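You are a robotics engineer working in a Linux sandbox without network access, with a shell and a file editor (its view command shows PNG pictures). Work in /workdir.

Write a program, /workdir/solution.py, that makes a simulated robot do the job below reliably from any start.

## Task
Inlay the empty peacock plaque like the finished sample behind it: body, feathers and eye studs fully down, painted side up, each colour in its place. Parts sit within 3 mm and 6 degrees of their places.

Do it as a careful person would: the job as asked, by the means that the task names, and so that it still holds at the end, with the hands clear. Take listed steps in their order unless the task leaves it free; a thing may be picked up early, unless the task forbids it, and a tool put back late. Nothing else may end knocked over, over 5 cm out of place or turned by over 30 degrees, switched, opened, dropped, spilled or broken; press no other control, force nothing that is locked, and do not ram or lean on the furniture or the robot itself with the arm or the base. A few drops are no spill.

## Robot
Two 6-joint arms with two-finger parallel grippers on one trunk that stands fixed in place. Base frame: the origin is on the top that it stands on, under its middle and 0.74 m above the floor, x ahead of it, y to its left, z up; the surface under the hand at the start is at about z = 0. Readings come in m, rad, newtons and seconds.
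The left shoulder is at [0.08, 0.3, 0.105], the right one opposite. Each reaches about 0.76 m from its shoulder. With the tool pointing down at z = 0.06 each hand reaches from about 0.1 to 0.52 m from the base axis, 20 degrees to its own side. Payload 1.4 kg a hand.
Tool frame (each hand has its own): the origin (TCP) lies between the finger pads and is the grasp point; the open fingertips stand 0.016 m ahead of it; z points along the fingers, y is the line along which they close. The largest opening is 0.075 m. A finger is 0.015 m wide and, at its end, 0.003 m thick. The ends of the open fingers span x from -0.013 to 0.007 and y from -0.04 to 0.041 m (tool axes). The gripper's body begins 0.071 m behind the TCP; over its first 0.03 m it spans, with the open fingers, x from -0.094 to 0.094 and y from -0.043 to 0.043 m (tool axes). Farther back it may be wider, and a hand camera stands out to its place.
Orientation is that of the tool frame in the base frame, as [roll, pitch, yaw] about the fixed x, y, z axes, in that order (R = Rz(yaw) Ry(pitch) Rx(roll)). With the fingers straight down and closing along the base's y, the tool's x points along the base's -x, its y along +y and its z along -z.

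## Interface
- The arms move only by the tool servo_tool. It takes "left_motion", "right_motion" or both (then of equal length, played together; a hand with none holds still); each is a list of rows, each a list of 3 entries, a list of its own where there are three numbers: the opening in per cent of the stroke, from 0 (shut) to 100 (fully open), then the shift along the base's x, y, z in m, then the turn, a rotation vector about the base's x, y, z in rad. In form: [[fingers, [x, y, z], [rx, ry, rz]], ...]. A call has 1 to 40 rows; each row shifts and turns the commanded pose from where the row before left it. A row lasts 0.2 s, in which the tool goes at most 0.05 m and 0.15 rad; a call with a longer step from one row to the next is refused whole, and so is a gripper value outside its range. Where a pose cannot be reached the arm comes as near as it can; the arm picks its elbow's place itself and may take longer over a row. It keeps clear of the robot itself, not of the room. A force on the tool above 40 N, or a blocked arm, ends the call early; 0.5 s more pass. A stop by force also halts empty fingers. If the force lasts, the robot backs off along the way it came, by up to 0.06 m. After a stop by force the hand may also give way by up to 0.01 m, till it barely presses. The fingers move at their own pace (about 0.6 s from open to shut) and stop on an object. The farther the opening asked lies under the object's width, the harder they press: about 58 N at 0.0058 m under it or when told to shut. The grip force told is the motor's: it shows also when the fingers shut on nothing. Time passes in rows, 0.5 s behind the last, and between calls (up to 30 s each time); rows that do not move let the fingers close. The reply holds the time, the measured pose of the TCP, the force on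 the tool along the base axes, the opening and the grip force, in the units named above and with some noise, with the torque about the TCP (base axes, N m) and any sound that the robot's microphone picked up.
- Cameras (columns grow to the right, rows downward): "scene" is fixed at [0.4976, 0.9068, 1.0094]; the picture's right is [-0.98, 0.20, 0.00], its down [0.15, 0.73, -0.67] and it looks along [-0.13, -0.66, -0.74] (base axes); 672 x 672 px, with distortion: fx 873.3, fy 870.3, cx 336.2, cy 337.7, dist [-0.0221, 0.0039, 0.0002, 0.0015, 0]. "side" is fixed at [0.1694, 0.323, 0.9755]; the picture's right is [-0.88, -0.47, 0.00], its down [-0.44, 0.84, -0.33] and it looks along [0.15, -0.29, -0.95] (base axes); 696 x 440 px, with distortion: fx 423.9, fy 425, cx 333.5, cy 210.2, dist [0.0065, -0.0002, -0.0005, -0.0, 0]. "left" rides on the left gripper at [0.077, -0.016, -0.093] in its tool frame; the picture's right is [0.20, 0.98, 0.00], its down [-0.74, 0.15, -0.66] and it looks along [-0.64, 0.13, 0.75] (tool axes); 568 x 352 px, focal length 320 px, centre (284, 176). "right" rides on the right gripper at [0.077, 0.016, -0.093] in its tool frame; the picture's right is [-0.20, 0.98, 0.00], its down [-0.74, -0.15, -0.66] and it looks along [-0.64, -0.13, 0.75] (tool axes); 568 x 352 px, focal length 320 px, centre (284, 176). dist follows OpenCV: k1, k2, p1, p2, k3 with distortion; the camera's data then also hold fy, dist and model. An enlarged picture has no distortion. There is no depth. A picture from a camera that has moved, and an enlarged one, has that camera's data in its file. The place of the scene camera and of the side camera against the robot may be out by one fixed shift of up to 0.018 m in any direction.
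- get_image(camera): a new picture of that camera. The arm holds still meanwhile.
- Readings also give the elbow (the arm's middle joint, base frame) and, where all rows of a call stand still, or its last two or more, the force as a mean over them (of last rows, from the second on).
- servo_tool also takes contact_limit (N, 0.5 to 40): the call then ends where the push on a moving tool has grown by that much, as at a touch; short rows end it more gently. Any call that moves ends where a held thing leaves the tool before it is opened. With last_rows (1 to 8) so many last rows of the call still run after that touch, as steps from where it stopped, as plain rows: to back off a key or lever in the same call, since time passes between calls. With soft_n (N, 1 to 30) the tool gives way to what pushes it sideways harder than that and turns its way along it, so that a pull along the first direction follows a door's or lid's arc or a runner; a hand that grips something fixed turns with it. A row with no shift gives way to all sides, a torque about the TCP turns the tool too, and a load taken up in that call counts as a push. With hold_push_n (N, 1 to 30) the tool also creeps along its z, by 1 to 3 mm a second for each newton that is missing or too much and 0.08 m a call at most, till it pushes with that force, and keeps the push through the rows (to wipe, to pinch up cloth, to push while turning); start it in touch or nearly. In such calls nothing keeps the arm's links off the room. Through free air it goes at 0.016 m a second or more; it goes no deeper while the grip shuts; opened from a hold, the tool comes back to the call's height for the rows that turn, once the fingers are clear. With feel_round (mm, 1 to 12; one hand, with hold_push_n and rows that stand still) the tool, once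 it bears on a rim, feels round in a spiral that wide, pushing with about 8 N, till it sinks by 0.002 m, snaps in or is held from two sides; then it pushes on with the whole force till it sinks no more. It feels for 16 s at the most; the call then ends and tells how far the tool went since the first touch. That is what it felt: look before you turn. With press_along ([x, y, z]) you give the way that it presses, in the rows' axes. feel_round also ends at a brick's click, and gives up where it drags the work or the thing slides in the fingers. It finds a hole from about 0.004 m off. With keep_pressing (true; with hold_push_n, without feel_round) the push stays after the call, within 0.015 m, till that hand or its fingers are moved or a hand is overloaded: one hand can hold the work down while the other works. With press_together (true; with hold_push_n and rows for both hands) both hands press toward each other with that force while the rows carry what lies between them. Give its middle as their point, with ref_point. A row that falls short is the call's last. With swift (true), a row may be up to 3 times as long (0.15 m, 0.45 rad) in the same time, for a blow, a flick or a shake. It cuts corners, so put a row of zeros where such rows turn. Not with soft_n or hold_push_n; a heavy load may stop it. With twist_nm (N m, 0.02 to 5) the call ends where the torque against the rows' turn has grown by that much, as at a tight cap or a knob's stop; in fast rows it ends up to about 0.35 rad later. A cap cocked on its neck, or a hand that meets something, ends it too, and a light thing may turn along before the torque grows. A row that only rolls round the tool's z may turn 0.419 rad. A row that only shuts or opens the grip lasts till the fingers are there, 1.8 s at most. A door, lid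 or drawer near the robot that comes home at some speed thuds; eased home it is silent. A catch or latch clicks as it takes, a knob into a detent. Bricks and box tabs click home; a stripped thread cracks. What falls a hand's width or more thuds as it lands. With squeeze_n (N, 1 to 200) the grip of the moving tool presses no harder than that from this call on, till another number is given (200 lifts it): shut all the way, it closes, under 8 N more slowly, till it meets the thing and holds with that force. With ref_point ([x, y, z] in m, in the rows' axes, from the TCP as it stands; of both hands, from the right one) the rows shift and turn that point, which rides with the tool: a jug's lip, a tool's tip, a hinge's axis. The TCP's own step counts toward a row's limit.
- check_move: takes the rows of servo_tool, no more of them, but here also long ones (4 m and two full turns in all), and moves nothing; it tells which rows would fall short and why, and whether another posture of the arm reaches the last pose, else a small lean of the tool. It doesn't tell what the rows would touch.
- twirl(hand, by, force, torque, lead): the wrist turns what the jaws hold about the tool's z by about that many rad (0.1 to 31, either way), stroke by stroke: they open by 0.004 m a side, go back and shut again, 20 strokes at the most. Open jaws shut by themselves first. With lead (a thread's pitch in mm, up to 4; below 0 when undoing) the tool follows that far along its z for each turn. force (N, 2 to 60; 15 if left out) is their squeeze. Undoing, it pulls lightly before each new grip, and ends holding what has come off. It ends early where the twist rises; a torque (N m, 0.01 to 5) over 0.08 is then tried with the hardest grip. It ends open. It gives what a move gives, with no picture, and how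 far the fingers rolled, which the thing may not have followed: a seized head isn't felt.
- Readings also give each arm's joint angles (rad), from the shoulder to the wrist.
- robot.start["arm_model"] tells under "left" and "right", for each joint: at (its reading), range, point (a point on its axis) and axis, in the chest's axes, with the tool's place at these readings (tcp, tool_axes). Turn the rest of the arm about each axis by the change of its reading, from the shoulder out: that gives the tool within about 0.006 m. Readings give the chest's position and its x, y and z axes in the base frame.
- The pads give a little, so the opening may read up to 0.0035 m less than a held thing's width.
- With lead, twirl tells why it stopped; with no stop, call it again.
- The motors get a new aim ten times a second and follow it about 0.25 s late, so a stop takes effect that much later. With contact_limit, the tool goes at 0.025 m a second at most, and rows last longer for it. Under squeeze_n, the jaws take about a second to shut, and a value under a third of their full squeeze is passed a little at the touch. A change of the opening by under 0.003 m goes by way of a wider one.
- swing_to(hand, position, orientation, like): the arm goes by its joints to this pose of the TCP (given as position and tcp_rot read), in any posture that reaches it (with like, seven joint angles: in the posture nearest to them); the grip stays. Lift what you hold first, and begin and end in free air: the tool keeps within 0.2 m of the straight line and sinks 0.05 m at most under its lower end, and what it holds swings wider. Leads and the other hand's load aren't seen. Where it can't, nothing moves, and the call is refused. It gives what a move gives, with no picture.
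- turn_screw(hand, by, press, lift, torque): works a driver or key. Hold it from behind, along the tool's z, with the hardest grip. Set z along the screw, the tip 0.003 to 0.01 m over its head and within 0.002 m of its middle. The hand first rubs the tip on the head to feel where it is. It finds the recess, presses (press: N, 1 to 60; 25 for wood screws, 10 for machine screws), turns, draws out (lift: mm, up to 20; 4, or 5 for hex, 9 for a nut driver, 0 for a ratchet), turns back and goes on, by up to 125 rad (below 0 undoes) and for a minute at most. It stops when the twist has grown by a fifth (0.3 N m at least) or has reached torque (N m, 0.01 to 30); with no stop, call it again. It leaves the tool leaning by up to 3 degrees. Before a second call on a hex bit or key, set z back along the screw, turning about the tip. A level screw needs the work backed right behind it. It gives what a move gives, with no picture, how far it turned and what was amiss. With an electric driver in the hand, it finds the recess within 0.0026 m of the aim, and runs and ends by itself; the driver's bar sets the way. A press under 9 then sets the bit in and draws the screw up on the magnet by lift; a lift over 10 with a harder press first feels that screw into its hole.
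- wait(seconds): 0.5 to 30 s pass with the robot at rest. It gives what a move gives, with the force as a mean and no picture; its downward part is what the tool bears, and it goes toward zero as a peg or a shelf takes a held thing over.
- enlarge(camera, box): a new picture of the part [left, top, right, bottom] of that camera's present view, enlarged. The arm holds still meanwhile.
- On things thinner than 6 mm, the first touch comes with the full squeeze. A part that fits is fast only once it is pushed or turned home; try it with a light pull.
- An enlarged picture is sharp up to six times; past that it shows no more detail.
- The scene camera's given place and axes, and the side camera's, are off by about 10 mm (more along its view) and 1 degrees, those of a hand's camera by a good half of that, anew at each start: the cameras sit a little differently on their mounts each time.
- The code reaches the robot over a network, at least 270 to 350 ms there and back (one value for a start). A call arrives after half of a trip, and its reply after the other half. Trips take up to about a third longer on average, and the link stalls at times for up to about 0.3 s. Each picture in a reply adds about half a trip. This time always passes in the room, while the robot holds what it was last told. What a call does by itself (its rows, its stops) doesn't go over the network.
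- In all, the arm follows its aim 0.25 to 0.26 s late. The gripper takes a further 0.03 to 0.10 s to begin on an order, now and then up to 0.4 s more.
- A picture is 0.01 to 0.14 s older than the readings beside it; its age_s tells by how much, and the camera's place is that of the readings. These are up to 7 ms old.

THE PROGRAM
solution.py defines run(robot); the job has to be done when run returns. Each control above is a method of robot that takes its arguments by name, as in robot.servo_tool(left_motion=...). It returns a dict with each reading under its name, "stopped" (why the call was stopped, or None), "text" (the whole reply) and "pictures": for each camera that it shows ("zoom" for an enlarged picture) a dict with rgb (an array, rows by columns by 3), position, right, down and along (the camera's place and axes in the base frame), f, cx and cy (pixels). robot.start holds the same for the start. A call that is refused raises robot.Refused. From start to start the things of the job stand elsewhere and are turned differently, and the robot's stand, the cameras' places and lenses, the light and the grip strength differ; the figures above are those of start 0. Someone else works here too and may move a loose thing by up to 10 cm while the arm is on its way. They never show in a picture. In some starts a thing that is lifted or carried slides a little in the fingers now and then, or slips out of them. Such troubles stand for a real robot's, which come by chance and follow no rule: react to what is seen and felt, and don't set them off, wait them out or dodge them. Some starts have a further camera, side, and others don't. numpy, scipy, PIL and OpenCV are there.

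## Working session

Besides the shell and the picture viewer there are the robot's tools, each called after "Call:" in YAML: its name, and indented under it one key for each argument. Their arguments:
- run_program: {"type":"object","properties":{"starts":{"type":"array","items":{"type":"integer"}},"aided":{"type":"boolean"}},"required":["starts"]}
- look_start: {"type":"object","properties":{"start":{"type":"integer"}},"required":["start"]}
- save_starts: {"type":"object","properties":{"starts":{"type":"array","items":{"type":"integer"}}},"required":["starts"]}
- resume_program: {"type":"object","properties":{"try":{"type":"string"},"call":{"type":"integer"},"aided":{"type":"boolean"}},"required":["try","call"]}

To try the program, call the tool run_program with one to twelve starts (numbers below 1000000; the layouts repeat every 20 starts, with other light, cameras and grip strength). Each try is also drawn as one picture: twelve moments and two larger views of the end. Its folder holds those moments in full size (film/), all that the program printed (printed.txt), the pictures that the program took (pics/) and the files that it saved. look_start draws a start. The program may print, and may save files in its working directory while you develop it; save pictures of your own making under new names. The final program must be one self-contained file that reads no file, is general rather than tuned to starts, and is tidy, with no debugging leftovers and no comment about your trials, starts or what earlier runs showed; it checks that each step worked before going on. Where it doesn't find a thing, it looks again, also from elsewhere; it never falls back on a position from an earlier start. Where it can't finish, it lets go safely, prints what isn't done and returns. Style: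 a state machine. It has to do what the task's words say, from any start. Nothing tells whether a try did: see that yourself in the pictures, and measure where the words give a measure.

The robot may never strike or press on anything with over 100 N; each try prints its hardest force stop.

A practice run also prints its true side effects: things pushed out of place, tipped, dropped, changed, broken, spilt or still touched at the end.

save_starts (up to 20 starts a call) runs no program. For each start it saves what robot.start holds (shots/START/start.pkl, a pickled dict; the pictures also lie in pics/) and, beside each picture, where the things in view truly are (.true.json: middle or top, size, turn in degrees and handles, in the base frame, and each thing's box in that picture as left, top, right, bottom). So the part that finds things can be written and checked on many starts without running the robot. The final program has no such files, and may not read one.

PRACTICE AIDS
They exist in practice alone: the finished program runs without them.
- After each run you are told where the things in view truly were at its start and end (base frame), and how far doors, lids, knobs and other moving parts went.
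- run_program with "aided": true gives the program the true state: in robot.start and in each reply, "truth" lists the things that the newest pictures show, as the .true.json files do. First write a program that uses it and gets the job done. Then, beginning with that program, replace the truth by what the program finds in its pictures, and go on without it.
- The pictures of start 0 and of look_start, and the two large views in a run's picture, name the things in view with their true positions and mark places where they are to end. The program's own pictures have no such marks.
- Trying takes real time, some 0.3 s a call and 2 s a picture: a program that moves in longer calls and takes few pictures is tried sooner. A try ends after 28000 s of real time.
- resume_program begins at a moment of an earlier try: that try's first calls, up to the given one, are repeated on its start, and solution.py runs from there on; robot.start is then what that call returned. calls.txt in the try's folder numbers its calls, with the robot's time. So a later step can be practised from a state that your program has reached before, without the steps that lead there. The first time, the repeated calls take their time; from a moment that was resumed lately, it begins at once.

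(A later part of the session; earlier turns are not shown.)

```bash
cd /workdir && cat src/g_planning.py src/f_arm.py
```

```text
# ------------------------------------------------------------------------------- planning

TRAVEL_MARGIN = 14 * MM
LOOK_HEIGHT = 0.055        # of the hand over its grip, when it looks at a part
CLEAR_HEIGHT = 0.02        # of the hand over its grip, at which the fingertips clear the part
SLANTS = {BODY: np.array([0, 35, -35]) * DEG, FEATHER: np.array([0, 17, -17]) * DEG, STUD: [0.0]}
GRIP_WIDTH = {BODY: 46 * MM, FEATHER: 42 * MM, STUD: 20 * MM}
TIP_HEIGHT = {BODY: 11 * MM, FEATHER: 11 * MM, STUD: 20 * MM}     # of the fingertips over a part's base
PICK_SPARE, RELEASE_SPARE = 7 * MM, 3 * MM                          # between an open finger and the part
TILTS = np.array([-50, -42, -35, -28, -22, -16, -8, 0, 10, 20]) * DEG
SPINS = turn("z", np.arange(0, 360, 15) * DEG)


def joint_path(*postures):
    """Postures at short, even steps along straight lines in joint space."""
    legs = [np.linspace(a, b, 2 + int(np.abs(b - a).max() / 0.04))[1:] for a, b in zip(postures, postures[1:])]
    return np.concatenate([postures[:1]] + legs)


def is_clear(room, arm, path, margin, **options):
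    """Whether a path keeps the margin; near its ends it need only be as clear as they are."""
    if (arm.slack(path) < min(0.01, arm.slack(path[0]))).any():
        return False
    gaps = room.clearance(arm, path, max(arm.gap, arm.opening), **options)
    tcp = arm.tool(path)[:, :3, 3]
    needed = [gaps[end] - 2 * MM + 0.25 * norm(tcp - tcp[end], axis=1) for end in (0, -1)]
    return bool((gaps >= np.minimum(margin, np.minimum(*needed))).all())


def route(room, arm, start, goal, **options):
    """A clear path between two postures, by way of raised ones if need be."""
    if not np.isfinite([start, goal]).all():
        raise Unreachable("a pose is out of reach")
    margin = TRAVEL_MARGIN if arm.calibrated else 2 * TRAVEL_MARGIN
    random = np.random.default_rng(0)
    paths = [joint_path(start, goal)]
    for lift in np.arange(1, 60) * 0.012:
        raised = np.array([0, -0.6, -0.6, 0, 0, 0]) * lift
        stray = random.normal(0, 0.4 * lift, (2, 6))
        vias = np.array([start, goal]) + raised + stray, (start + goal)[None] / 2 + raised + stray[:1]
        paths += [joint_path(start, *np.clip(via, JOINT_LOW + 0.12, JOINT_HIGH - 0.12), goal) for via in vias]
    for path in paths:
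        if is_clear(room, arm, path, margin, **options):
            return path
    raise Unreachable(f"the {arm.name} arm finds no clear way")


def carry_route(room, arm, part, in_hand, goal):
    """A clear path between raised postures that takes a held part to the pose, as low and level as can be."""
    load = apply(in_hand, part.shape.corners[::2])
    options = dict(but=[part], load=load)
    tools = arm.pose, goal @ inv(in_hand)
    for height in (0.046, 0.054, 0.066, 0.08, 0.1):
        ends = np.array([within_reach(arm, shift(0, 0, max(0, height - apply(tool, load)[:, 2].min())) @ tool)
                         for tool in tools])
        postures = arm.joints(ends)
        if (arm.slack(postures) < 0.01).any():
            continue
        free = joint_path(*postures)
        loose = arm.tool(free) @ in_hand
        steady = np.linspace(loose[0], loose[-1], len(loose))
        level = upright(loose, steady[:, 2, :3]) @ loose
        level[:, :2, 3], level[:, 2, 3] = loose[:, :2, 3], steady[:, 2, 3]
        for path in (arm.joints(level @ inv(in_hand)), free):
            if (arm.slack(path) > 0.01).all() and room.clearance(arm, path, arm.gap, **options).min() > 11 * MM:
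                return path
    return route(room, arm, *[arm.joints(within_reach(arm, shift(0, 0, 0.04) @ tool)) for tool in tools], **options)


def upright(pose, up=(0.0, 0.0, 1.0)):
    """The least rotation after which the pose's own direction `up` points upward."""
    now = unit((pose[..., :3, :3] @ np.asarray(up)[..., None])[..., 0])
    axis = np.cross(now, [0, 0, 1.0])
    vector = unit(axis) * np.arctan2(norm(axis, axis=-1), now[..., 2])[..., None]
    return pose_of(np.concatenate([0 * vector, vector], -1))


class Viewpoints:
    """A stock of postures from which an arm's camera can look at the table."""

    def __init__(self, arm):
        low, high = [-1.5, -0.9, -0.85, -1.3, -0.8, -1.9], [1.5, 0.9, 0.7, -0.15, 0.8, 1.9]
        postures = np.random.default_rng(1).uniform(low, high, (25000, 6))
        tools = arm.tool(postures)
        keep = (np.abs(tools[:, 2, 3] - 0.22) < 0.13) & (tools[:, 2, 2] < -0.45) & (tools[:, 0, 3] > 0.08)
        self.arm, self.postures = arm, postures[keep]
        self.cameras = tools[keep] @ arm.told_mount
        self.free = np.zeros(PICTURE[::-1], np.float32)
        self.free[14:-14, 14:-14] = 1
        for rings in finger_rings(STROKE):
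            local = apply(inv(arm.told_mount), rings[1:].reshape(-1, 3))
            hull = cv2.convexHull(np.int32(local[:, :2] / local[:, 2:] * FOCAL + PICTURE / 2))
            cv2.fillConvexPoly(self.free, hull, 0)
            cv2.polylines(self.free, [hull], True, 0, 30)

    def coverage(self, points, farthest=0.45, normal=(0, 0, 1.0)):
        """For each posture, which of the points it shows from near enough and not too flat."""
        local = apply(inv(self.cameras), points)
        pixels = local[..., :2] / np.maximum(local[..., 2:], 0.01) * FOCAL + PICTURE / 2
        distance = norm(local, axis=-1)
        height = (self.cameras[:, :3, 3] @ normal)[:, None] - points @ normal
        return (sample(self.free, pixels) > 0.5) & (distance < farthest) & (height > 0.55 * distance)

    def visit(self, room, merits, tried):
        """Go to the best clear posture unlike those tried; returns whether there was one."""
        arm = self.arm
        merits = merits / max(merits.max(), 1e-9) * (1 - 0.04 * np.abs(self.postures - arm.posture).max(1))
        for posture in tried:
            merits = merits * ramp(np.abs(self.postures - posture).max(1), 0.15, 0.5)
        best = np.argsort(-merits)[:400]
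        best = best[merits[best] > 0.01]
        margin = 1.4 * TRAVEL_MARGIN if arm.calibrated else 2.2 * TRAVEL_MARGIN
        clear = best[room.clearance(arm, self.postures[best], STROKE) > margin] if len(best) else best
        for posture in self.postures[clear[:6]]:
            tried.append(posture)
            try:
                travel(room, arm, posture)
                return True
            except Setback:
                continue
        return False


def travel(room, arm, goal):
    """Move an empty hand to a posture."""
    path = route(room, arm, arm.posture, goal)
    if tight(arm, path) and not arm.can_follow(path):
        raise Unreachable(f"the {arm.name} arm would meet the robot's body")
    arm.follow(path[1:], 0.045)


def tight(arm, path):
    """Whether the hand comes so near the robot's body that the robot should be asked first."""
    return bool(((self_gap(arm, path, arm.opening) < 0.03) | (path[:, 2] > 0.62)).any())


def fingertips_at(hands, x, height):
    """Hand orientations made into poses with the fingers' lowest few millimetres over x, at that height."""
    zs = np.linspace(FINGER[-1, 0], FINGER[-2, 0], 12)
    edges = np.array([[np.interp(z, FINGER[:, 0], FINGER[:, side]), 0, z] for z in zs for side in (1, 2)])
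    heights = apply(hands, edges)[..., 2]
    low = heights < heights.min(1, keepdims=True) + 7 * MM
    middles = apply(hands, ((edges * low[..., None]).sum(1) / low.sum(1)[:, None])[:, None])[:, 0]
    return shift(x - middles[:, 0], -middles[:, 1], height - heights.min(1)) @ hands


def grips(shape):
    """Tool poses in a part's frame, their tilts about the closing line, and their slants in plan."""
    slants, flips, tilts = grid(SLANTS[shape], [0.0] if shape is STUD else [0.0, math.pi], TILTS)
    hands = turn("z", slants + flips) @ turn("y", math.pi + tilts)
    return fingertips_at(hands, -2 * MM * (shape is FEATHER), TIP_HEIGHT[shape]), tilts, slants


def within_reach(arm, pose):
    """The pose, with the fingers swung away from the arm's foot or toward it as far as it takes to be reached."""
    x, y = unit(pose[:2, 3] - arm.foot[:2])
    poses = pose_of(np.outer(sorted(np.arange(-30, 31) * DEG, key=abs), [0, 0, 0, y, -x, 0])) @ pose
    poses[:, :3, 3] = pose[:3, 3]
    return poses[(arm.slack(arm.joints(poses)) > 0.04).argmax()]


def tool_costs(room, arm, tools, opening, but):
    """What it costs to bring the hand down to each of the poses; infinite where it cannot be done."""
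    postures = arm.joints(shift(0, 0, 4 * MM) @ tools)
    slack = np.minimum(arm.slack(postures), arm.slack(arm.joints(shift(0, 0, CLEAR_HEIGHT) @ tools)))
    usable = slack > 0.05
    for refused in arm.refused:
        usable &= np.abs(np.nan_to_num(postures) - refused).max(-1) > 0.12
    costs = np.full(usable.shape, np.inf)
    if usable.any():
        postures = postures[usable]
        gaps = room.clearance(arm, postures, opening, but, with_partner=False)
        body_gaps = room.gap(placed(arm.tool(postures), hand_balls(arm, 0)[-15:]), but).min(-1)
        costs[usable] = np.where(gaps > 3.5 * MM, 0, np.inf) + (
            2 * ramp(gaps, 6 * MM, 3.5 * MM) + 2 * ramp(body_gaps, 18 * MM, 4 * MM)
            + ramp(slack[usable], 0.2, 0.05) + ramp(postures[:, 2], 0.55, 0.9) + 2 * ramp(postures[:, 2], -0.6, -1.05)
            + 2 * ramp(self_gap(arm, postures, opening), 14 * MM, 0) + 0.05 * np.abs(postures[:, 5]))
    return costs


def grip_costs(room, arm, part, poses, spare):
    """The cost of each grip on a part at each of the poses, with so much room beside each finger.

    A stud can be gripped from any side: the best side counts, and is returned too.
    """
    sides = SPINS if part.shape is STUD else SPINS[:1]
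    tools = (poses[:, None] @ sides)[:, :, None] @ grips(part.shape)[0]
    costs = tool_costs(room, arm, tools, GRIP_WIDTH[part.shape] + 2 * spare, [part])
    return costs.min(1), sides[costs.argmin(1)]


def staging_poses(room, part, headings):
    """Free places on the table where a part can be put down to be gripped anew, each at the headings."""
    x, y = grid(np.arange(0.12, 0.5, 0.015), np.arange(-0.4, 0.41, 0.015))
    spots = np.c_[x, y, np.full(len(x), 5 * MM), np.full(len(x), part.shape.radius - 0.015)]
    roomy = room.gap(spots, [part])
    feet = np.array([norm(spots[:, :2] - arm.foot[:2], axis=1) for arm in room.arms])
    rank = np.abs(feet.min(0) - 0.32) + 0.5 * feet.max(0) - 3 * roomy
    chosen = []
    for index in np.argsort(rank):
        if roomy[index] > 0.02 and len(chosen) < 12 and all(norm(spots[index, :2] - c) > 0.055 for c in chosen):
            chosen.append(spots[index, :2])
    poses = [shift(*spot) @ spin @ shift(*-part.shape.centre[:2]) for spot in chosen for spin in headings]
    return np.array(poses).reshape(-1, 4, 4)


def grounded(shape, pose):
    """The pose's attitude, with the shape's middle over the origin and its lowest point at z = 0."""
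    return shift(*-apply(pose, shape.centre)[:2], -apply(pose, shape.corners)[:, 2].min()) @ pose


@dataclass
class Transfer:
    """One carry: the arm, its grip in the part's frame, and the pose in which it leaves the part."""

    arm: Arm
    grip: np.ndarray
    goal: np.ndarray
    kind: str      # "seat", "stage", "tip" or "drag"
    cost: float


def plan_transfer(room, part, seat):
    """The first carry of the cheapest way to bring a part to the seat's pose, or without one to the table; or None."""
    hands, tilts, slants = grips(part.shape)
    awkward = (tilts / (30 * DEG)) ** 2 + 1.0 * (slants != 0)
    picks = [grip_costs(room, arm, part, part.pose[None], PICK_SPARE) for arm in room.arms]
    pick = np.array([costs[0] for costs, _ in picks]) + awkward
    place, onward, stop = np.full(pick.shape, np.inf), np.zeros(pick.shape), np.full(pick.shape, -1)
    if seat is not None:
        places = [grip_costs(room, arm, part, seat[None], RELEASE_SPARE) for arm in room.arms]
        onward = place = np.array([costs[0] for costs, _ in places]) + 3 * awkward + 50 * ramp(-tilts, 26 * DEG, 60 * DEG)
    headings = SPINS[:1] if part.shape is STUD else SPINS[::2]
    stages = staging_poses(room, part, headings) if 4 < (pick + place).min() and pick.min() < np.inf else []
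    if seat is None and not len(stages):
        return None
    if len(stages):
        stops = [grip_costs(room, arm, part, stages, PICK_SPARE) for arm in room.arms]
        there = np.array([costs for costs, _ in stops])
        for _ in range(2):
            through = there + 3 + (there + awkward + onward[:, None]).min((0, 2))[:, None]
            onward, stop = np.minimum(place, through.min(1)), np.where(place <= through.min(1), -1, through.argmin(1))
    total = pick + onward
    side, grip = np.unravel_index(total.argmin(), total.shape)
    if not np.isfinite(total[side, grip]):
        return None
    index = stop[side, grip]
    stance = picks[side][1][0, grip]
    goal = seat @ places[side][1][0, grip] if index < 0 else stages[index] @ stops[side][1][index, grip]
    return Transfer(room.arms[side], stance @ hands[grip], goal @ inv(stance), "seat" if index < 0 else "stage",
                    total[side, grip])


def cheapest(options):
    return min((option for option in options if np.isfinite(option.cost)), key=lambda o: o.cost, default=None)


def plan_landing(room, arm, part, in_hand, stages, kind):
    """The carry that leaves a part, held in this way, in the handiest of the poses."""
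    costs = tool_costs(room, arm, stages @ inv(in_hand), GRIP_WIDTH[part.shape] + 2 * RELEASE_SPARE, [part])
    costs += 3 * norm(stages[:, :2, 3] - part.pose[:2, 3], axis=1)
    if not len(costs):
        return Transfer(arm, inv(in_hand), part.pose, kind, np.inf)
    return Transfer(arm, inv(in_hand), stages[costs.argmin()], kind, costs.min())


def plan_set_down(room, arm, part, in_hand):
    """A carry that leaves a held part on a free place of the table, level or else as it is held; or None."""
    spots = staging_poses(room, part, SPINS[::2])
    as_held = shift(*part.shape.centre[:2]) @ grounded(part.shape, arm.pose @ in_hand)
    return (cheapest([plan_landing(room, arm, part, in_hand, spots, "stage")])
            or cheapest([plan_landing(room, arm, part, in_hand, spots @ as_held, "tip")]))


def plan_tip(room, part):
    """A carry that turns a fallen stud toward upright, far enough for it to tip the rest of the way; or None.

    Where the hand cannot lean toward the stud's top for that, it first lays the stud down another way round.
    """
    axis = part.pose[:3, 2]
    lying = abs(axis[2]) < 0.9
    frames = shift(*part.middle[:2]) @ (turn("z", [math.atan2(axis[1], axis[0])]) if lying else SPINS[::2])
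    ways = [(swing, 180 * (tilt < 0), tilt) for swing in (80, 74, 68) for tilt in (22, 27, 32, -40, -46)]
    ways += [(0, flip, tilt) for flip in (0, 180) for tilt in (15, 0, -20, -35) if lying]
    spots = staging_poses(room, part, SPINS[::2])
    options = []
    for frame, (swing, flip, tilt), arm in product(frames, np.array(ways) * DEG, room.arms):
        hand = turn("z", [flip]) @ turn("y", math.pi + tilt)
        tool = frame @ fingertips_at(hand, 2 * MM * lying, part.middle[2] - 4.5 * MM)
        pick = tool_costs(room, arm, tool, GRIP_WIDTH[STUD] + 2 * PICK_SPARE, [part])[0]
        if np.isfinite(pick):
            stages = spots @ grounded(STUD, turn("y", -min(swing, lean(part.pose))) @ inv(frame) @ part.pose)
            facing = (unit(arm.foot[:2] - stages[:, :2, 3]) * stages[:, :2, 2]).sum(1) > -0.1
            option = plan_landing(room, arm, part, inv(tool[0]) @ part.pose, stages[facing | (swing > 0)], "tip")
            options.append(replace(option, cost=option.cost + pick + 10 * (90 * DEG - swing)))
    return cheapest(options)


def plan_drag(room, part):
    """A way to pull a feather that cannot be gripped to a better place by its hole, or None."""
    spins, tilts = grid(np.arange(0, 360, 15) * DEG, np.arange(-35, 16, 10) * DEG)
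    hooks = fingertips_at(turn("z", spins) @ turn("y", math.pi + tilts), 0, FEATHER.height - 6 * MM)
    options = []
    for pull in 0.06 * SPINS[:, :3, 0]:
        sweep = shift(*np.outer(pull, [0.5, 1])) @ part.pose
        corners = placed(sweep, np.c_[FEATHER.corners, np.zeros(len(FEATHER.corners))])
        roomy = room.gap(corners + [0, 0, 4 * MM, 0], [part]).min()
        away = [norm(sweep[-1, :2, 3] - arm.foot[:2]) for arm in room.arms]
        for arm in room.arms if roomy > 0 else []:
            costs = tool_costs(room, arm, np.array([part.pose, *sweep])[:, None] @ hooks, 0, [part]).max(0)
            costs += (tilts / (30 * DEG)) ** 2 + 100 * abs(min(away) - 0.3) + 4 * ramp(roomy, 0.02, 0)
            options.append(Transfer(arm, hooks[costs.argmin()], sweep[-1], "drag", costs.min()))
    return cheapest(options)


def plan_step(room, part, seat):
    """The next thing to do to bring a part to the seat's pose, or without one to the table; or None."""
    transfer = plan_transfer(room, part, seat)
    cramped = transfer is None or self_gap(transfer.arm, transfer.arm.joints(part.pose @ transfer.grip),
                                           GRIP_WIDTH[part.shape] + 2 * PICK_SPARE) < 12 * MM
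    if cramped and part.shape is FEATHER and not part.askew:
        return plan_drag(room, part) or transfer
    if transfer is None and part.shape is STUD and lean(part.pose) > 45 * DEG:
        return plan_tip(room, part)
    return transfer


# --------------------------------------------------------------------------------- motion

SQUEEZE = 30.0     # newtons
SHAKE = np.outer([1, -0.8, 0.6, -0.4, 0.2, 0, 0], [3 * MM, 3 * MM, 4 * MM, 0.015, 0.015, 0.02])
PARKED = np.array([0.6, -0.45, -0.05, -0.25, 0.0, 0.0])


class Setback(Exception):
    """A step did not work out."""


class Unreachable(Setback):
    """The arm cannot get to a pose."""


class Arm(Kinematics):
    """One arm with its gripper and camera. Every move starts from the latest readings.

    The joints are springs with friction. A dying shake at the end of a move frees them, so that
    the tool comes to rest close to its command; a command beyond an obstacle presses gently.
    """

    def __init__(self, robot, name, side):
        super().__init__(side)
        self.robot, self.name = robot, name
        self.white, self.calibrated = np.ones(3), False
        self.parked = PARKED * [side, 1, 1, 1, 1, 1]
        self.opening = STROKE
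        self.lead = np.zeros(6)     # of the command over the tool, since the tool last stood free
        self.refused = []
        self.partner = None
        self.note(robot.start)

    def note(self, reply):
        self.told = shift(*reply[f"{self.name}_position"])
        self.told[:3, :3] = Rotation.from_euler("xyz", reply[f"{self.name}_tcp_rot"]).as_matrix()
        self.gap = reply[f"{self.name}_finger_gap"]

    @property
    def posture(self):
        return self.joints(self.told) + self.offsets

    @property
    def pose(self):
        return self.tool(self.posture)

    def balls(self):
        links = self.links(self.posture)
        return np.vstack([link_balls(links), placed(links[-1], hand_balls(self, self.gap))[::2]])

    def rows(self, path, reach, twist):
        """Rows that lead from the present pose along a path of postures, no longer than given."""
        poses = np.concatenate([self.told[None], self.tool(path - self.offsets)])
        steps = vector_of(inv(poses[:-1]) @ poses[1:])
        lengths = np.maximum(norm(steps[:, :3], axis=1) / reach, norm(steps[:, 3:], axis=1) / twist)
        marks = np.concatenate([[0], np.cumsum(lengths + 1e-9)])
        stops = np.interp(np.linspace(0, marks[-1], math.ceil(marks[-1]) + 1), marks, np.arange(len(marks)))
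        index = np.minimum(np.int32(stops), len(steps) - 1)
        stops = poses[index] @ pose_of(steps[index] * (stops - index)[:, None])
        return self.detour(np.cumsum(change(stops[:-1], stops[1:]), 0))

    def detour(self, offsets):
        """Rows through the given shifts and turns from the commanded pose, in base axes."""
        steps = np.diff(offsets, axis=0, prepend=np.zeros((1, 6)))
        return [[100 * self.opening / STROKE, step[:3].tolist(), step[3:].tolist()] for step in steps]

    def still(self, count):
        return self.detour(np.zeros((count, 6)))

    def lift(self, height, pace=3 * MM):
        """Rows that raise the command, or lower it."""
        return self.detour(np.linspace(0, [0, 0, height, 0, 0, 0], 1 + math.ceil(abs(height) / pace))[1:])

    def bearing(self, pose, overtravel):
        """Rows that bring the tool to the pose and have it press straight down there, by so much overtravel."""
        offset = change(self.pose, pose) + overtravel * self.give(self.posture) - self.lead
        return self.detour(np.linspace(0, offset, 2 + int(norm(offset[:3]) / (3 * MM)))[1:])

    def servo(self, rows, **options):
        for first in range(0, len(rows), 40):
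            batch, before = rows[first:first + 40], self.told
            try:
                reply = self.robot.servo_tool(**{f"{self.name}_motion": batch}, **options)
            except self.robot.Refused as refusal:
                raise Setback(f"the {self.name} arm refused a move: {refusal}") from refusal
            self.note(reply)
            self.lead += np.sum([move + spin for _, move, spin in batch], 0) - change(before, self.told)
            if reply["stopped"]:
                raise Setback(f"the {self.name} arm was stopped: {reply['stopped']}")
            if any("out of reach" in key for key in reply):
                raise Unreachable(f"the {self.name} arm fell short of a pose")

    def follow(self, path, pace=0.04, then=None):
        """Follow a path of postures at the given length of row, and then play further rows."""
        if not np.isfinite(path).all():
            raise Unreachable("a pose is out of reach")
        self.servo(self.rows(path, pace, min(0.135, 4 * pace)) + (then or self.still(1)))

    def line_to(self, pose):
        return self.joints(between(self.pose, pose, np.linspace(0, 1, 9)[1:]))

    def move_to(self, pose, tolerance=6 * MM, pace=0.02):
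        """Go straight to a pose through free air, and make up for what the soft joints fall short."""
        for share in (1, 0.8, 0.6, 0.6):
            goal = between(self.pose, pose, share)
            self.follow(self.line_to(goal), pace, self.detour(SHAKE) if tolerance < 3 * MM else None)
            error = change(pose, self.pose)
            if max(norm(error[:2]), 0.4 * abs(error[2]), 0.06 * norm(error[3:])) < tolerance:
                break
        self.lead = np.zeros(6)

    def can_follow(self, path):
        """Ask the robot whether the path keeps clear of its own body."""
        for reach in (0.08, 0.2, 0.5):
            rows = self.rows(path, reach, 3 * reach)
            if len(rows) <= 40:
                break
        return "fall short" not in self.robot.check_move(**{f"{self.name}_motion": rows})["text"]

    def set_opening(self, opening):
        self.opening = min(opening, STROKE)
        self.servo(self.still(3), squeeze_n=SQUEEZE)

    def look(self, points=None):
        """Take a picture; given points, enlarge the part of it around them."""
        if points is None:
            picture = self.robot.get_image(camera=self.name)["pictures"][self.name]
        else:
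            local = apply(inv(self.pose @ self.mount), points)
            pixels = local[:, :2] / np.maximum(local[:, 2:], 0.02) * FOCAL + PICTURE / 2
            half = PICTURE / 2 * np.clip((np.ptp(pixels, axis=0) / PICTURE).max(), 0.25, 0.95)
            middle = np.clip((pixels.min(0) + pixels.max(0)) / 2, half, PICTURE - half)
            box = [round(value) for value in (*(middle - half), *(middle + half))]
            picture = self.robot.enlarge(camera=self.name, box=box)["pictures"]["zoom"]
        view = View(self, picture, self.gap)
        if not self.calibrated:     # a first white balance; the dark fingers overstate the cast a little
            self.white = (GREY / np.median(view.tints(cv2.erode(view.finger_mask(), np.ones((41, 41)))), 0)) ** 0.8
        view.robot = np.vstack([self.partner.balls(), link_balls(self.links(self.posture))[:6]])
        return view
```

```bash
cd /workdir && sed -n 312,385p src/h_job.py && cat src/b_kinematics.py src/e_room.py
```

```text
            unread = (ranked[..., 2] < 0.5 + 3 * ranked[..., 1]).any(0)
            if not unread.any():
                break
        else:
            raise Setback("the sample's colours cannot be read")
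        feathers = [Seat(f"feather {i + 1}", FEATHER_PAINTS[choice], FEATHER_SEATS[i])
                    for i, choice in enumerate(votes[0].argmax(1))]
        studs = [Seat(f"stud {i + 1}", STUD_PAINTS[choice], FEATHER_SEATS[i], feathers[i])
                 for i, choice in enumerate(votes[1].argmax(1))]
        self.seats = [Seat("the body", "blue", BODY_SEAT)] + feathers + studs
        return State.SURVEY

    def survey(self):
        wider = 0.04 * min(self.surveys, 2)
        points = np.array(grid(np.arange(0.11 - wider, 0.65, 0.03), np.arange(-0.42 - wider, 0.5 + wider, 0.03), [0.01])).T
        fixed = self.room.jig + self.room.sample + self.room.robot
        points = points[np.all([shape.distance(apply(inv(pose), points)) > 5 * MM for shape, pose in fixed], 0)]
        self.surveys += 1
        for view in self.looks_at(points, 14, 0.42 - wider):
            self.observe(view, self.missing() if self.surveys > 2 else ())
            if self.surveys > 1 and not self.missing():
                break
        return State.SURVEY if self.missing() and self.surveys < 2 else State.CHOOSE

    # Bringing one part to its seat.

    def choose(self):
        """Clear loose parts off the plaque; then take the body, the feathers and the studs, in the handiest order."""
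        self.choices += 1
        if self.choices > MOST_CHOICES:
            return State.FINISH
        loose = [part for part in self.room.parts if part.seat is None]
        strays = sorted((part for part in loose if part.askew), key=lambda part: part.shape is not STUD)
        seats = [seat for seat in self.seats if seat.part is None and (seat.host is None or seat.host.part)]
        seats.sort(key=lambda seat: ((BODY, FEATHER, STUD).index(SHAPE_OF[seat.paint]), seat is not self.seat,
                                     -self.arm.side * seat.place[1, 3]))
        steps = [(None, None, [part]) for part in strays]
        for seat in seats:
            pose = self.seat_pose(seat)
            in_the_way = {part for part in strays if norm(part.middle - pose[:3, 3]) < 0.1}
            steps.append((seat, pose, [part for part in loose if part.paint == seat.paint and in_the_way <= {part}]))
        for seat, pose, parts in steps:
            options = [(transfer.cost + part.setbacks, part, transfer) for part in parts
                       if part.setbacks < 8 and (transfer := plan_step(self.room, part, pose))]
            if options:
                _, self.part, self.transfer = min(options, key=lambda option: option[0])
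                self.seat = seat
                return State.EXAMINE if self.transfer.kind == "tip" and not self.part.oriented else State.APPROACH
        self.part = next((part for _, _, parts in steps for part in parts if part.setbacks < 8), None)
        if self.part:
            raise Setback(f"no way is found to take the {self.part.paint} part")
        return State.SURVEY if self.missing() and self.surveys < 6 else State.INSPECT

    def examine(self):
        """Look at the ends of a fallen stud until the dot tells which is its top."""
        arm, part, tried = self.transfer.arm, self.part, []
        stock = self.viewpoints[arm]
        facing = sum(stock.coverage(part.middle[None], 0.35, sense * part.pose[:3, 2])[:, 0] for sense in (1, -1))
        merits = facing * stock.coverage(part.middle[None])[:, 0] / norm(stock.cameras[:, :3, 3] - part.middle, axis=1)
        while not part.oriented and len(tried) < 4 and (view := self.look_from(arm, merits, tried)):
            self.observe(view)
        part.oriented = True
        return State.CHOOSE

    def approach(self):
        """Look at the part from just behind the grip."""
        arm, part = self.transfer.arm, self.part
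        self.use(arm)
        planned = part.pose
        arm.opening = GRIP_WIDTH[part.shape] + 2 * PICK_SPARE
        travel(self.room, arm, arm.joints(within_reach(arm, planned @ self.transfer.grip @ shift(0, 0, -LOOK_HEIGHT))))
        view, part.quality = arm.look(), 0
        self.observe(view)
        if part not in self.room.parts or not self.sight_loose(view):


# ----------------------------------------------------------------------------- kinematics

STROKE = 75 * MM
JOINT_LOW = np.array([-2.58, -1.53, -1.08, -3.1, -1.53, -2.05])
JOINT_HIGH = np.array([2.58, 2.05, 1.48, -0.035, 1.53, 2.05])
STIFFNESS = np.array([80, 80, 80, 20, 20, 10])     # of the joints, in N m per radian
UPPER_ARM, FOREARM, WRIST_DROP = 0.264, (0.245, 0.06), 0.074
WRIST_TO_TCP = shift(0.044, 0, 0.1663)
POINTING_DOWN = turn("y", math.pi)


class Kinematics:
    """One arm's chain and hand camera, with the calibration that corrects their readings.

    Joints are counted from the posture with the upper arm upright and the tool pointing down.
    """

    def __init__(self, side):
        self.side = side
        self.foot = np.array([0.06, 0.3 * side, 0.105])
        self.told_mount = np.array([[0.2030 * side, -0.7386, -0.6428, 0.0774],
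                                    [0.9792, 0.1531 * side, 0.1333 * side, -0.016 * side],
                                    [0.0, -0.6565, 0.7543, -0.0931], [0, 0, 0, 1]])
        self.told_mount = pose_of(vector_of(self.told_mount))
        self.offsets = np.zeros(6)
        self.mount = self.told_mount

    def links(self, joints):
        """Frames of the shoulder, the elbow, the wrist's two bends and the tool."""
        q = np.moveaxis(np.asarray(joints, float), -1, 0)
        shoulder = shift(*self.foot) @ turn("z", q[0]) @ shift(0.02) @ turn("y", q[1])
        elbow = shoulder @ shift(0, 0, UPPER_ARM) @ turn("y", q[2])
        pitch = elbow @ shift(FOREARM[0], 0, FOREARM[1]) @ turn("y", q[3])
        swing = pitch @ shift(0, 0, -WRIST_DROP) @ turn("x", q[4])
        return shoulder, elbow, pitch, swing, swing @ turn("z", q[5]) @ POINTING_DOWN @ WRIST_TO_TCP

    def tool(self, joints):
        return self.links(joints)[-1]

    def joints(self, tool):
        """Elbow-up joint angles for tool poses; NaN where the arm is too short."""
        wrist = tool @ inv(WRIST_TO_TCP)
        x, y, z = np.moveaxis(wrist[..., :3, 3] - self.foot, -1, 0)
        bearing = np.arctan2(y, x)
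        local = turn("z", -bearing) @ wrist
        swing = np.arcsin(np.clip(local[..., 1, 2], -1, 1))
        pitch = np.arctan2(-local[..., 0, 2], -local[..., 2, 2])
        out = np.hypot(x, y) - 0.02 + WRIST_DROP * np.sin(pitch)
        up = z + WRIST_DROP * np.cos(pitch)
        forearm = math.hypot(*FOREARM)
        cosine = (out ** 2 + up ** 2 - UPPER_ARM ** 2 - forearm ** 2) / (2 * UPPER_ARM * forearm)
        bend = np.arccos(np.where(np.abs(cosine) <= 1, cosine, np.nan))
        shoulder = np.arctan2(out, up) - np.arctan2(forearm * np.sin(bend), UPPER_ARM + forearm * np.cos(bend))
        elbow = bend - math.atan2(*FOREARM)
        rest = turn("x", -swing) @ turn("y", -pitch) @ local @ POINTING_DOWN
        roll = np.arctan2(rest[..., 1, 0], rest[..., 0, 0])
        return np.stack([bearing, shoulder, elbow, pitch - shoulder - elbow, swing, roll], -1)

    def give(self, joints):
        """Shift and turn with which the tool yields to a vertical force, per metre that it sinks."""
        tool = self.tool(joints)
        levers = (self.tool(joints + 1e-4 * np.eye(6))[:, 2, 3] - tool[2, 3]) / 1e-4
        yielded = change(tool, self.tool(joints - levers / STIFFNESS))
        return yielded / -yielded[2]

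    def slack(self, joints):
        """Least distance of any joint from its stop, by truth or by reading; negative if beyond."""
        both = np.stack([joints, joints - self.offsets])
        room = np.minimum(both - JOINT_LOW, JOINT_HIGH - both).min(0).min(-1)
        return np.nan_to_num(room, nan=-1.0)


# ----------------------------------------------------------------------------- collisions

SLAB = Prism([PLAQUE_LOOPS[0][:, :2]], 17 * MM)
SAMPLE_SLAB = Prism([PLAQUE_LOOPS[0][:, :2]], 0.06)
SAMPLE_STAND = Prism([rectangle(-0.075, 0.09, -0.115, 0.115)], 0.06)
MAST = Prism([circle(0.05)], 0.8)
ARM_FOOT = Prism([circle(0.04)], 0.14)
ARM_PLATE = Prism([rectangle(-0.04, 0.04, -0.102, 0.102)], 3 * MM)
TRUNK = [([-0.03, 0, 0], [-0.03, 0, 1], 0.022), ([-0.03, 0, 0], [-0.03, 0, 0.068], 0.068)] + [
    capsule for y in (-0.3, 0.3) for capsule in [([0.06, y, 0], [0.06, y, 0.098], 0.063),
                                                 ([0.065, y - 0.077, 0.033], [0.065, y + 0.077, 0.033], 0.04)]]
UNKNOWN_HEIGHT = 0.115


def _finger_balls():
    balls = []
    for z in np.array([15.6, 9, 1.5, -5, -13, -23, -34]) * MM:
        x0, x1, y0, y1 = (np.interp(z, FINGER[:, 0], column) for column in FINGER[:, 1:].T)
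        balls += [[x, y, z, 0] for x in np.linspace(x0, x1, 2 + int((x1 - x0) / 0.016)) for y in (y0, y1)]
    balls += [[x, 0.013, -0.046, 0.011] for x in (-0.046, -0.024, -0.002)]
    return np.array(balls + [[x, 0.015, -0.062, 0.014] for x in (-0.081, -0.055, -0.03, -0.005)])


FINGER_BALLS = _finger_balls()
HAND_BALLS = np.array([[x, y, -0.078, 0.017] for x in (-0.08, -0.044, -0.008) for y in (-0.03, 0, 0.03)]
                      + [[-0.044, 0, z, 0.037] for z in (-0.115, -0.145)]
                      + [[x, 0, -0.12, 0.012] for x in (0.0, 0.025, 0.05)])


def hand_balls(arm, gap):
    """Spheres (x, y, z, radius) that stand for the fingers, the gripper and its camera."""
    finger = FINGER_BALLS + [0, gap / 2, 0, 0]
    camera = [*apply(arm.told_mount, np.array([0, 0, -0.011])), 0.022]
    return np.vstack([finger, finger * [1, -1, 1, 1], HAND_BALLS, camera])


def link_balls(links):
    """Spheres along the upper arm, the forearm and the wrist."""
    shoulder, elbow, pitch, swing = (link[..., None, :3, 3] for link in links[:4])
    shares = np.linspace(0.2, 1, 5)[:, None]
    centres = np.concatenate([shoulder + shares * (elbow - shoulder), elbow + shares * (pitch - elbow), swing], -2)
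    return np.concatenate([centres, np.full(centres.shape[:-1] + (1,), 0.046)], -1)


def placed(pose, balls):
    centres = apply(pose, balls[:, :3])
    return np.concatenate([centres, np.broadcast_to(balls[:, 3:], centres.shape[:-1] + (1,))], -1)


def ball_gap(first, second):
    """Least distance between two sets of spheres, for each of a stack of sets."""
    offsets = first[..., :, None, :3] - second[..., None, :, :3]
    return (norm(offsets, axis=-1) - first[..., :, None, 3] - second[..., None, :, 3]).min((-1, -2))


def capsule_gap(balls, start, end, radius):
    """Least distance of a set of spheres from a capsule, for each of a stack of sets and capsules."""
    start, axis = np.asarray(start)[..., None, :], np.subtract(end, start)[..., None, :]
    share = np.clip(((balls[..., :3] - start) * axis).sum(-1) / (axis ** 2).sum(-1), 0, 1)
    return (norm(balls[..., :3] - start - share[..., None] * axis, axis=-1) - balls[..., 3]).min(-1) - radius


def self_gap(arm, joints, gap):
    """How far the hand stays from where the robot, by its readings, refuses to bring it nearer to itself."""
    links = arm.links(joints - arm.offsets)
    hand = placed(links[-1], hand_balls(arm, gap))
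    hand[..., -1, 3] -= 9 * MM     # the robot allows its camera less room than it needs among things
    uppers = [(shoulder[..., :3, 3], elbow[..., :3, 3], 0.044)
              for shoulder, elbow, *_ in (links, arm.partner.links(arm.partner.parked))]
    return np.min([capsule_gap(hand, *capsule) for capsule in TRUNK + uppers], 0)


class Clutter:
    """Map of the table. Whatever is neither bare nor a known thing counts as a tall heap."""

    CELL = 5 * MM
    CORNER = np.array([-0.25, -0.8])

    def __init__(self):
        x, y = np.meshgrid(np.arange(220), np.arange(320))
        self.points = np.stack([x, y, 0 * x], -1) * self.CELL + [*self.CORNER, 0]
        self.known = np.zeros(x.shape, bool)

    def add(self, cells):
        self.known |= cells
        self.__dict__.pop("field", None)

    def explain(self, shape, pose, margin):
        self.add(shape.outside(apply(inv(pose), self.points)) < margin)

    def take(self, view, things):
        """Enter the bare table in a view, and the strips of it that the known things hide."""
        near = norm(self.points - view.eye, axis=-1) < min(0.6, view.eye[2] / 0.3)
        points = self.points[near]
        bare = sample(view.paint("table"), view.project(points)) > 0.5
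        near[near] = view.sees(points) & (bare | hidden(view, points, things, 4 * MM))
        self.add(near)

    @cached_property
    def field(self):
        heaps = cv2.morphologyEx(np.uint8(~self.known), cv2.MORPH_OPEN, np.ones((5, 5)))
        return self.CELL * np.clip(signed_distance(heaps), -100, 100)

    def distance(self, points):
        beside = sample(self.field, (points[..., :2] - self.CORNER) / self.CELL, -1.0)
        flank = (points[..., 2] - 0.03 + 2 * beside) / math.sqrt(5)
        return np.maximum.reduce([beside, flank, points[..., 2] - UNKNOWN_HEIGHT])


class Room:
    """Everything that the arms must keep clear of."""

    FAR = 0.04     # clearances are not told apart beyond this

    def __init__(self, arms):
        self.arms = arms
        self.parts = []
        self.clutter = Clutter()
        self.robot = [(MAST, shift(0.01))] + [(shape, shift(*arm.foot[:2])) for arm in arms
                                              for shape in (ARM_FOOT, ARM_PLATE)]
        self.jig = []
        self.sample = [(Prism([rectangle(0.49, 0.8, -0.2, 0.45)], 0.26), shift())]
        for shape, pose in self.robot:
            self.clutter.explain(shape, pose, 0.02)

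    def set_plaque(self, plaque):
        self.jig = [(JIG, plaque @ shift(0, 0, -PLAQUE_TOP)), (SLAB, plaque @ shift(0, 0, -SLAB.height))]
        self.clutter.explain(*self.jig[0], 0.015)

    def set_sample(self, pose):
        footing = shift(*pose[:2, 3]) @ turn("z", math.atan2(-pose[0, 1], pose[1, 1]))
        self.sample = [(SAMPLE_SLAB, pose @ shift(0, 0, -0.03)), (SAMPLE_STAND, footing)]
        self.clutter.add((np.abs(apply(inv(footing), self.clutter.points)[..., :2]) < [0.09, 0.17]).all(-1))

    def things(self, but=()):
        """Shapes and poses of the parts."""
        return [(part.shape, part.pose) for part in self.parts if part not in but]

    def gap(self, balls, but=()):
        """Distance of each sphere from the nearest thing on the table."""
        points, radii = balls[..., :3].reshape(-1, 3), balls[..., 3].ravel()
        gaps = np.minimum(self.clutter.distance(points), 0.71 - points[:, 0]) - radii
        for shape, pose in self.jig + self.sample + self.robot + self.things(but):
            top = apply(pose, shape.corners)[:, 2].max()
            near = np.flatnonzero(points[:, 2] - radii < top + self.FAR)
            local = apply(inv(pose), points[near])
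            close = np.abs(local[:, :2]).max(1) - radii[near] < shape.radius + self.FAR
            near = near[close]
            gaps[near] = np.minimum(gaps[near], shape.distance(local[close]) - radii[near])
        return np.minimum(gaps, self.FAR).reshape(balls.shape[:-1])

    def clearance(self, arm, joints, gap, but=(), load=None, with_partner=True):
        """Least distance of the arm, and of the points of its load, from anything, for each posture."""
        joints = np.nan_to_num(joints)
        links = arm.links(joints)
        balls = [placed(links[-1], hand_balls(arm, gap)), link_balls(links)[..., 4:, :]]
        if load is not None:
            balls.append(placed(links[-1], np.c_[load, np.zeros(len(load))]))
        balls = np.concatenate(balls, -2)
        least = np.minimum(self.gap(balls, but), balls[..., 2] - balls[..., 3]).min(-1)
        least = np.minimum(least, self_gap(arm, joints, gap) + 7 * MM)
        if with_partner:
            least = np.minimum(least, ball_gap(balls[..., ::2, :], arm.partner.balls()) - 0.03)
        return least
```

```bash
cd /workdir && cat lg.sh stl.py && ls runs/020_start162 runs/020_start162/st | head -150 && W=260 ./lg.sh 020_start162 222 236; W=260 ./lg.sh 020_start162 380 395
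```

```text
#!/bin/bash
# lg.sh run from to [grep -v pattern]
awk -v a=$2 -v b=$3 '{n=substr($0,2,4)+0} n>=a && n<=b' runs/$1*/dev.txt | grep -vE "${4:-^$}" | sed -E 's/^\[ *([0-9]+) +[0-9.]+ +[0-9]+\]/\1/; s/\[ +/[/g; s/ +/ /g; s/ \]/]/g' | cut -c1-${W:-190}
"""load a saved job state offline"""
from off import *
import core, io, zlib, glob
class R0:
    start=pickle.load(open('/workdir/shots/0/start.pkl','rb'))
def state(run,name):
    f=sorted(glob.glob(f'/workdir/runs/{run}*/st/{name}*'))[0]
    job=Job(R0())
    class U(pickle.Unpickler):
        def persistent_load(s,k): return {"left":job.arms[0],"right":job.arms[1],**vars(core)}[k]
    d=U(io.BytesIO(zlib.decompress(open(f,'rb').read()))).load(); r=job.room
    vars(job).update(d["job"]); r.parts,r.jig,r.sample=d["parts"],d["jig"],d["sample"] or r.sample
    r.clutter.add(np.unpackbits(d["known"])[:r.clutter.known.size].reshape(r.clutter.known.shape)>0)
    for a,v in zip(job.arms,d["arms"]): vars(a).update(v)
    return job
def show(t):
    return t and f"{t.kind} {t.arm.name} tilt {180-lean(t.grip)/DEG:.0f} cost {t.cost:.1f} goal {v6(t.goal).round()}"
runs/020_start162:
calls.txt
dev.txt
film
film.png
ov
pics
printed.txt
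solution.py
st

runs/020_start162/st:
0000_FIND_PLAQUE.bin
0004_CALIBRATE.bin
0032_READ_SAMPLE.bin
0036_SURVEY.bin
0057_APPROACH.bin
0057_CHOOSE.bin
0060_GRIP.bin
0068_CARRY.bin
0071_ALIGN.bin
0073_INSERT.bin
0076_RELEASE.bin
0079_CHECK.bin
0080_APPROACH.bin
0080_CHOOSE.bin
0082_GRIP.bin
0089_CARRY.bin
0093_ALIGN.bin
0097_INSERT.bin
0100_RELEASE.bin
0103_CHECK.bin
0104_APPROACH.bin
0104_CHOOSE.bin
0107_GRIP.bin
0114_CARRY.bin
0117_ALIGN.bin
0122_INSERT.bin
0125_RELEASE.bin
0128_CHECK.bin
0129_APPROACH.bin
0129_CHOOSE.bin
0131_GRIP.bin
0142_CARRY.bin
0145_ALIGN.bin
0151_INSERT.bin
0154_RELEASE.bin
0157_CHECK.bin
0158_APPROACH.bin
0158_CHOOSE.bin
0161_GRIP.bin
0168_CARRY.bin
0171_ALIGN.bin
0174_INSERT.bin
0178_RELEASE.bin
0181_CHECK.bin
0182_APPROACH.bin
0182_CHOOSE.bin
0186_APPROACH.bin
0186_CHOOSE.bin
0190_DRAG.bin
0197_UNHOOK.bin
0202_SEARCH.bin
0204_APPROACH.bin
0204_CHOOSE.bin
0208_GRIP.bin
0214_CARRY.bin
0217_ALIGN.bin
0221_INSERT.bin
0224_RELEASE.bin
0227_CHECK.bin
0228_APPROACH.bin
0228_CHOOSE.bin
0230_RECOVER.bin
0231_SEARCH.bin
0233_APPROACH.bin
0233_CHOOSE.bin
0236_GRIP.bin
0243_CARRY.bin
0246_ALIGN.bin
0250_INSERT.bin
0253_RELEASE.bin
0257_CHECK.bin
0258_APPROACH.bin
0258_CHOOSE.bin
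0260_GRIP.bin
0267_CARRY.bin
0270_ALIGN.bin
0275_INSERT.bin
0278_RELEASE.bin
0281_CHECK.bin
0282_APPROACH.bin
0282_CHOOSE.bin
0284_APPROACH.bin
0284_CHOOSE.bin
0287_GRIP.bin
0294_CARRY.bin
0297_ALIGN.bin
0300_INSERT.bin
0304_RELEASE.bin
0307_CHECK.bin
0308_APPROACH.bin
0308_CHOOSE.bin
0310_GRIP.bin
0318_CARRY.bin
0321_ALIGN.bin
0325_INSERT.bin
0329_RELEASE.bin
0332_CHECK.bin
0333_APPROACH.bin
0333_CHOOSE.bin
0335_GRIP.bin
0345_CARRY.bin
0348_SET_DOWN.bin
0354_APPROACH.bin
0354_CHOOSE.bin
0357_GRIP.bin
0367_CARRY.bin
0370_ALIGN.bin
0375_INSERT.bin
0378_RELEASE.bin
0381_CHECK.bin
0382_CHOOSE.bin
0382_RECOVER.bin
0383_SEARCH.bin
0386_APPROACH.bin
0386_CHOOSE.bin
0387_RECOVER.bin
0388_SEARCH.bin
0391_CHOOSE.bin
0391_RECOVER.bin
0392_SEARCH.bin
0394_CHOOSE.bin
0394_RECOVER.bin
0395_SEARCH.bin
0397_CHOOSE.bin
0397_RECOVER.bin
0398_SEARCH.bin
0401_CHOOSE.bin
0401_INSPECT.bin
0408_FINISH.bin
222 servo r 5 g0 [-0.2 0.4 -6.4] [-0.2 -0.1 0.1] -> [421. -6.3 55.7] F [2.2 -0.2 0.9] gap 40.2 rel [0.5 -0.1 9.2 0.1 0.2 -0.1] tips 11.0 
223 servo r 7 g0 [-0.5 0.3 -7.2] [-0.1 -0.1 0.1] -> [419.7 -5.9 47.] F [1.9 1.2 1.3] gap 40.2 rel [-0.8 -0.1 0.5 -0.1 -0.1 -0.1] tips 11.0 
224 servo r 17 g0 [-1.8 -1.4 -5.8] [-0.5 0.7 -0.2] -> [420.2 -5.2 46.4] F [2.7 2.1 3.7] gap 40.2 rel [-0.4 0.7 -0. 0.1 -0.2 -0.3] tips 11.0 
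224 STATE RELEASE 
225 servo r 2 g0 [1.6 1.6 3.9] [0.5 -0.7 -0.2] -> [419.8 -5.6 46.5] F [-1.3 -2.5 -1.] gap 40.2 
226 servo r 3 g64 [0. 0. 0.] [0. 0. 0.] -> [419.8 -5.7 45.9] F [2.2 0.3 0.8] gap 48.1 {'squeeze_n': 30.0} 
227 servo r 6 g64 [0.3 0.3 55.1] [-0. -0. -0.] -> [419. -5.4 103.5] F [-3. -2.5 -2.2] gap 48.1 
227 STATE CHECK 
228 look r x1.0 q [39. 49. -52. -4. -12. -54.]
228 fit sight_seat cream [316.1 34.6 26.7 0.3 -0.3 2.4] moved [-3. -1.8 -1.3 0.3 -0.3 0.6] s0.95 n334
228 seated feather [-1.3 0.3 0.4 0.6 0.9 -0.1] True s0.94 n132
228 STATE CHOOSE missing {} known 13
228 STATE APPROACH feather 3 teal at [135.6 304.4 0. 0.3 -0.1 92.9] drag left tilt 15 cost 19.7 goal [195.6 304.4 0. 0.3 -0.1 92.9]
229 servo r 14 g64 [-183.7 -418.1 196.8] [-9.6 -24. -21.3] -> [236.4 -423.8 301.7] F [0.3 0.6 1.2] gap 48.1 
230 check left hand would fall short: row 5 (row 5: the arm would meet the robot's body; short by 0.007 m and 0.035 rad; no clear posture reaches the last pose from here)
230 PRINT approach: the left arm would meet the robot's body
230 STATE RECOVER 
231 servo l 6 g75 [0. 0. 0.] [0. 0. 0.] -> [251.3 423.7 318.7] F [0.7 -1. -0.5] gap 56.2 
231 STATE SEARCH 
232 servo l 13 g100 [-15.7 -192.4 -208.5] [-42. 36. 53.8] -> [236.2 230.8 111.] F [0.6 1.3 -0.3] gap 75.1 
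233 look l x1.0 q [-9. -18. 33. -10. 1. 105.]
233 det teal [131.9 301.2 0.4 0.7 0.4 92.1] q176 
233 STATE CHOOSE missing {} known 13
233 STATE APPROACH stud 1 orange at [482.5 -251.9 1. -0. 0.2 -0.] seat right tilt 22 cost 4.5 goal [335.6 147.9 20. 0. 0. 51.9]
234 servo l 13 g100 [15.7 191. 204.6] [42.8 -35. -54.] -> [253.3 421.1 312.6] F [0.8 -1.9 -1.1] gap 75.1 
235 servo r 10 g45 [213.9 161.8 -215.7] [6.9 19.8 34.9] -> [449.7 -260. 85.9] F [-0.4 0.3 -0.5] gap 34.3 
236 look r x1.0 q [5. 18. 2. -40. -0. -6.]
236 det pink [440.7 -295.6 -1.6 -0.4 0.1 -0.] q139 
236 det orange [474.5 -244.2 -1.8 -0.3 -0.2 -0.] q146 
236 det yellow [485.7 -364.6 -1. -0.2 0. 0.] q171 
236 fit sight_loose orange [475.1 -244.3 -2.4 -0.4 -0.2 -0.] moved [0.5 -0.1 -0.6 -0.1 -0. -0.] s0.94 n84
236 STATE GRIP 
380 servo l 3 g35 [0. 0. 0.] [0. 0. 0.] -> [391.3 108.3 57.6] F [1.4 -0.7 2.1] gap 26.5 {'squeeze_n': 30.0} 
381 servo l 6 g35 [-0.8 0.5 55.] [-0. -0. 0.] -> [391. 108.2 112.4] F [1. 0.2 -1.3] gap 26.5 
381 STATE CHECK 
382 look l x2.4 q [-29. 33. -26. -10. -1. 3.]
382 fit sight_seat purple [388.8 123.7 17.2 0.4 0.2 49.4] moved [-0.9 3.7 -2.8 0.4 0. -0.6] s0.83 n114
382 seated stud [0.1 -0. -0.4 1. -0.5 -0.] True s0.98 n40
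382 STATE CHOOSE missing {} known 13
382 PRINT choose: no way is found to take the teal part
382 STATE RECOVER 
383 servo l 6 g35 [0. 0. 0.] [0. 0. 0.] -> [391.4 108.2 112.2] F [-2.2 1.3 -0.9] gap 26.5 
383 STATE SEARCH 
384 check every row is in reach
385 servo l 10 g100 [-262.2 60.4 39.1] [-20.7 -5.9 59.2] -> [129.7 170.7 153.7] F [0.6 1.1 1.2] gap 75.1 
386 look l x1.0 q [-46. -46. 38. -12. 1. 80.]
386 det teal [136.5 298.2 0.9 0.4 0.7 92.1] q164 
386 STATE CHOOSE missing {} known 13
386 STATE APPROACH feather 3 teal at [136.5 298.2 0.9 0.4 0.7 92.1] drag left tilt 5 cost 20.6 goal [196.5 298.2 0.9 0.4 0.7 92.1]
387 check left hand would fall short: row 3 (row 3: the arm would meet the robot's body; short by 0.048 m and 0.157 rad; no clear posture reaches the last pose from here)
387 PRINT approach: the left arm would meet the robot's body
387 STATE RECOVER 
388 servo l 6 g75 [0. 0. 0.] [0. 0. 0.] -> [129.4 171.1 151.8] F [0.7 -0.4 0.5] gap 56.4 
388 STATE SEARCH 
389 check every row is in reach
390 servo l 14 g100 [101.4 167.8 61.3] [-23. -5.4 89.6] -> [228.6 335.9 207.7] F [1.4 -1.1 -0.5] gap 75.1 
391 look l x1.0 q [53. -47. 35. -12. -26. 80.]
391 det teal [130.7 302.9 -1.1 0.7 0.5 92.6] q184 
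391 STATE CHOOSE missing {} known 13
391 PRINT choose: no way is found to take the teal part
391 STATE RECOVER 
392 servo l 6 g100 [0. 0. 0.] [0. 0. 0.] -> [228.6 336.1 207.8] F [1.3 -0.1 -0.3] gap 75.1 
392 STATE SEARCH 
393 servo l 9 g100 [-6.5 -110.7 12.3] [19.3 4.7 -55.6] -> [224.1 225.6 223.8] F [-0.6 1.4 -0.6] gap 75.1 
394 look l x1.0 q [-2. -38. 22. -10. -9. 73.]
394 det teal [135.3 302.4 -0.5 0.6 0.4 92.5] q183 
394 STATE CHOOSE missing {} known 13
394 PRINT choose: no way is found to take the teal part
394 STATE RECOVER 
395 servo l 6 g100 [0. 0. 0.] [0. 0. 0.] -> [224.1 225.4 224.] F [-1.3 1.7 -1.9] gap 75.1 
395 STATE SEARCH 
```

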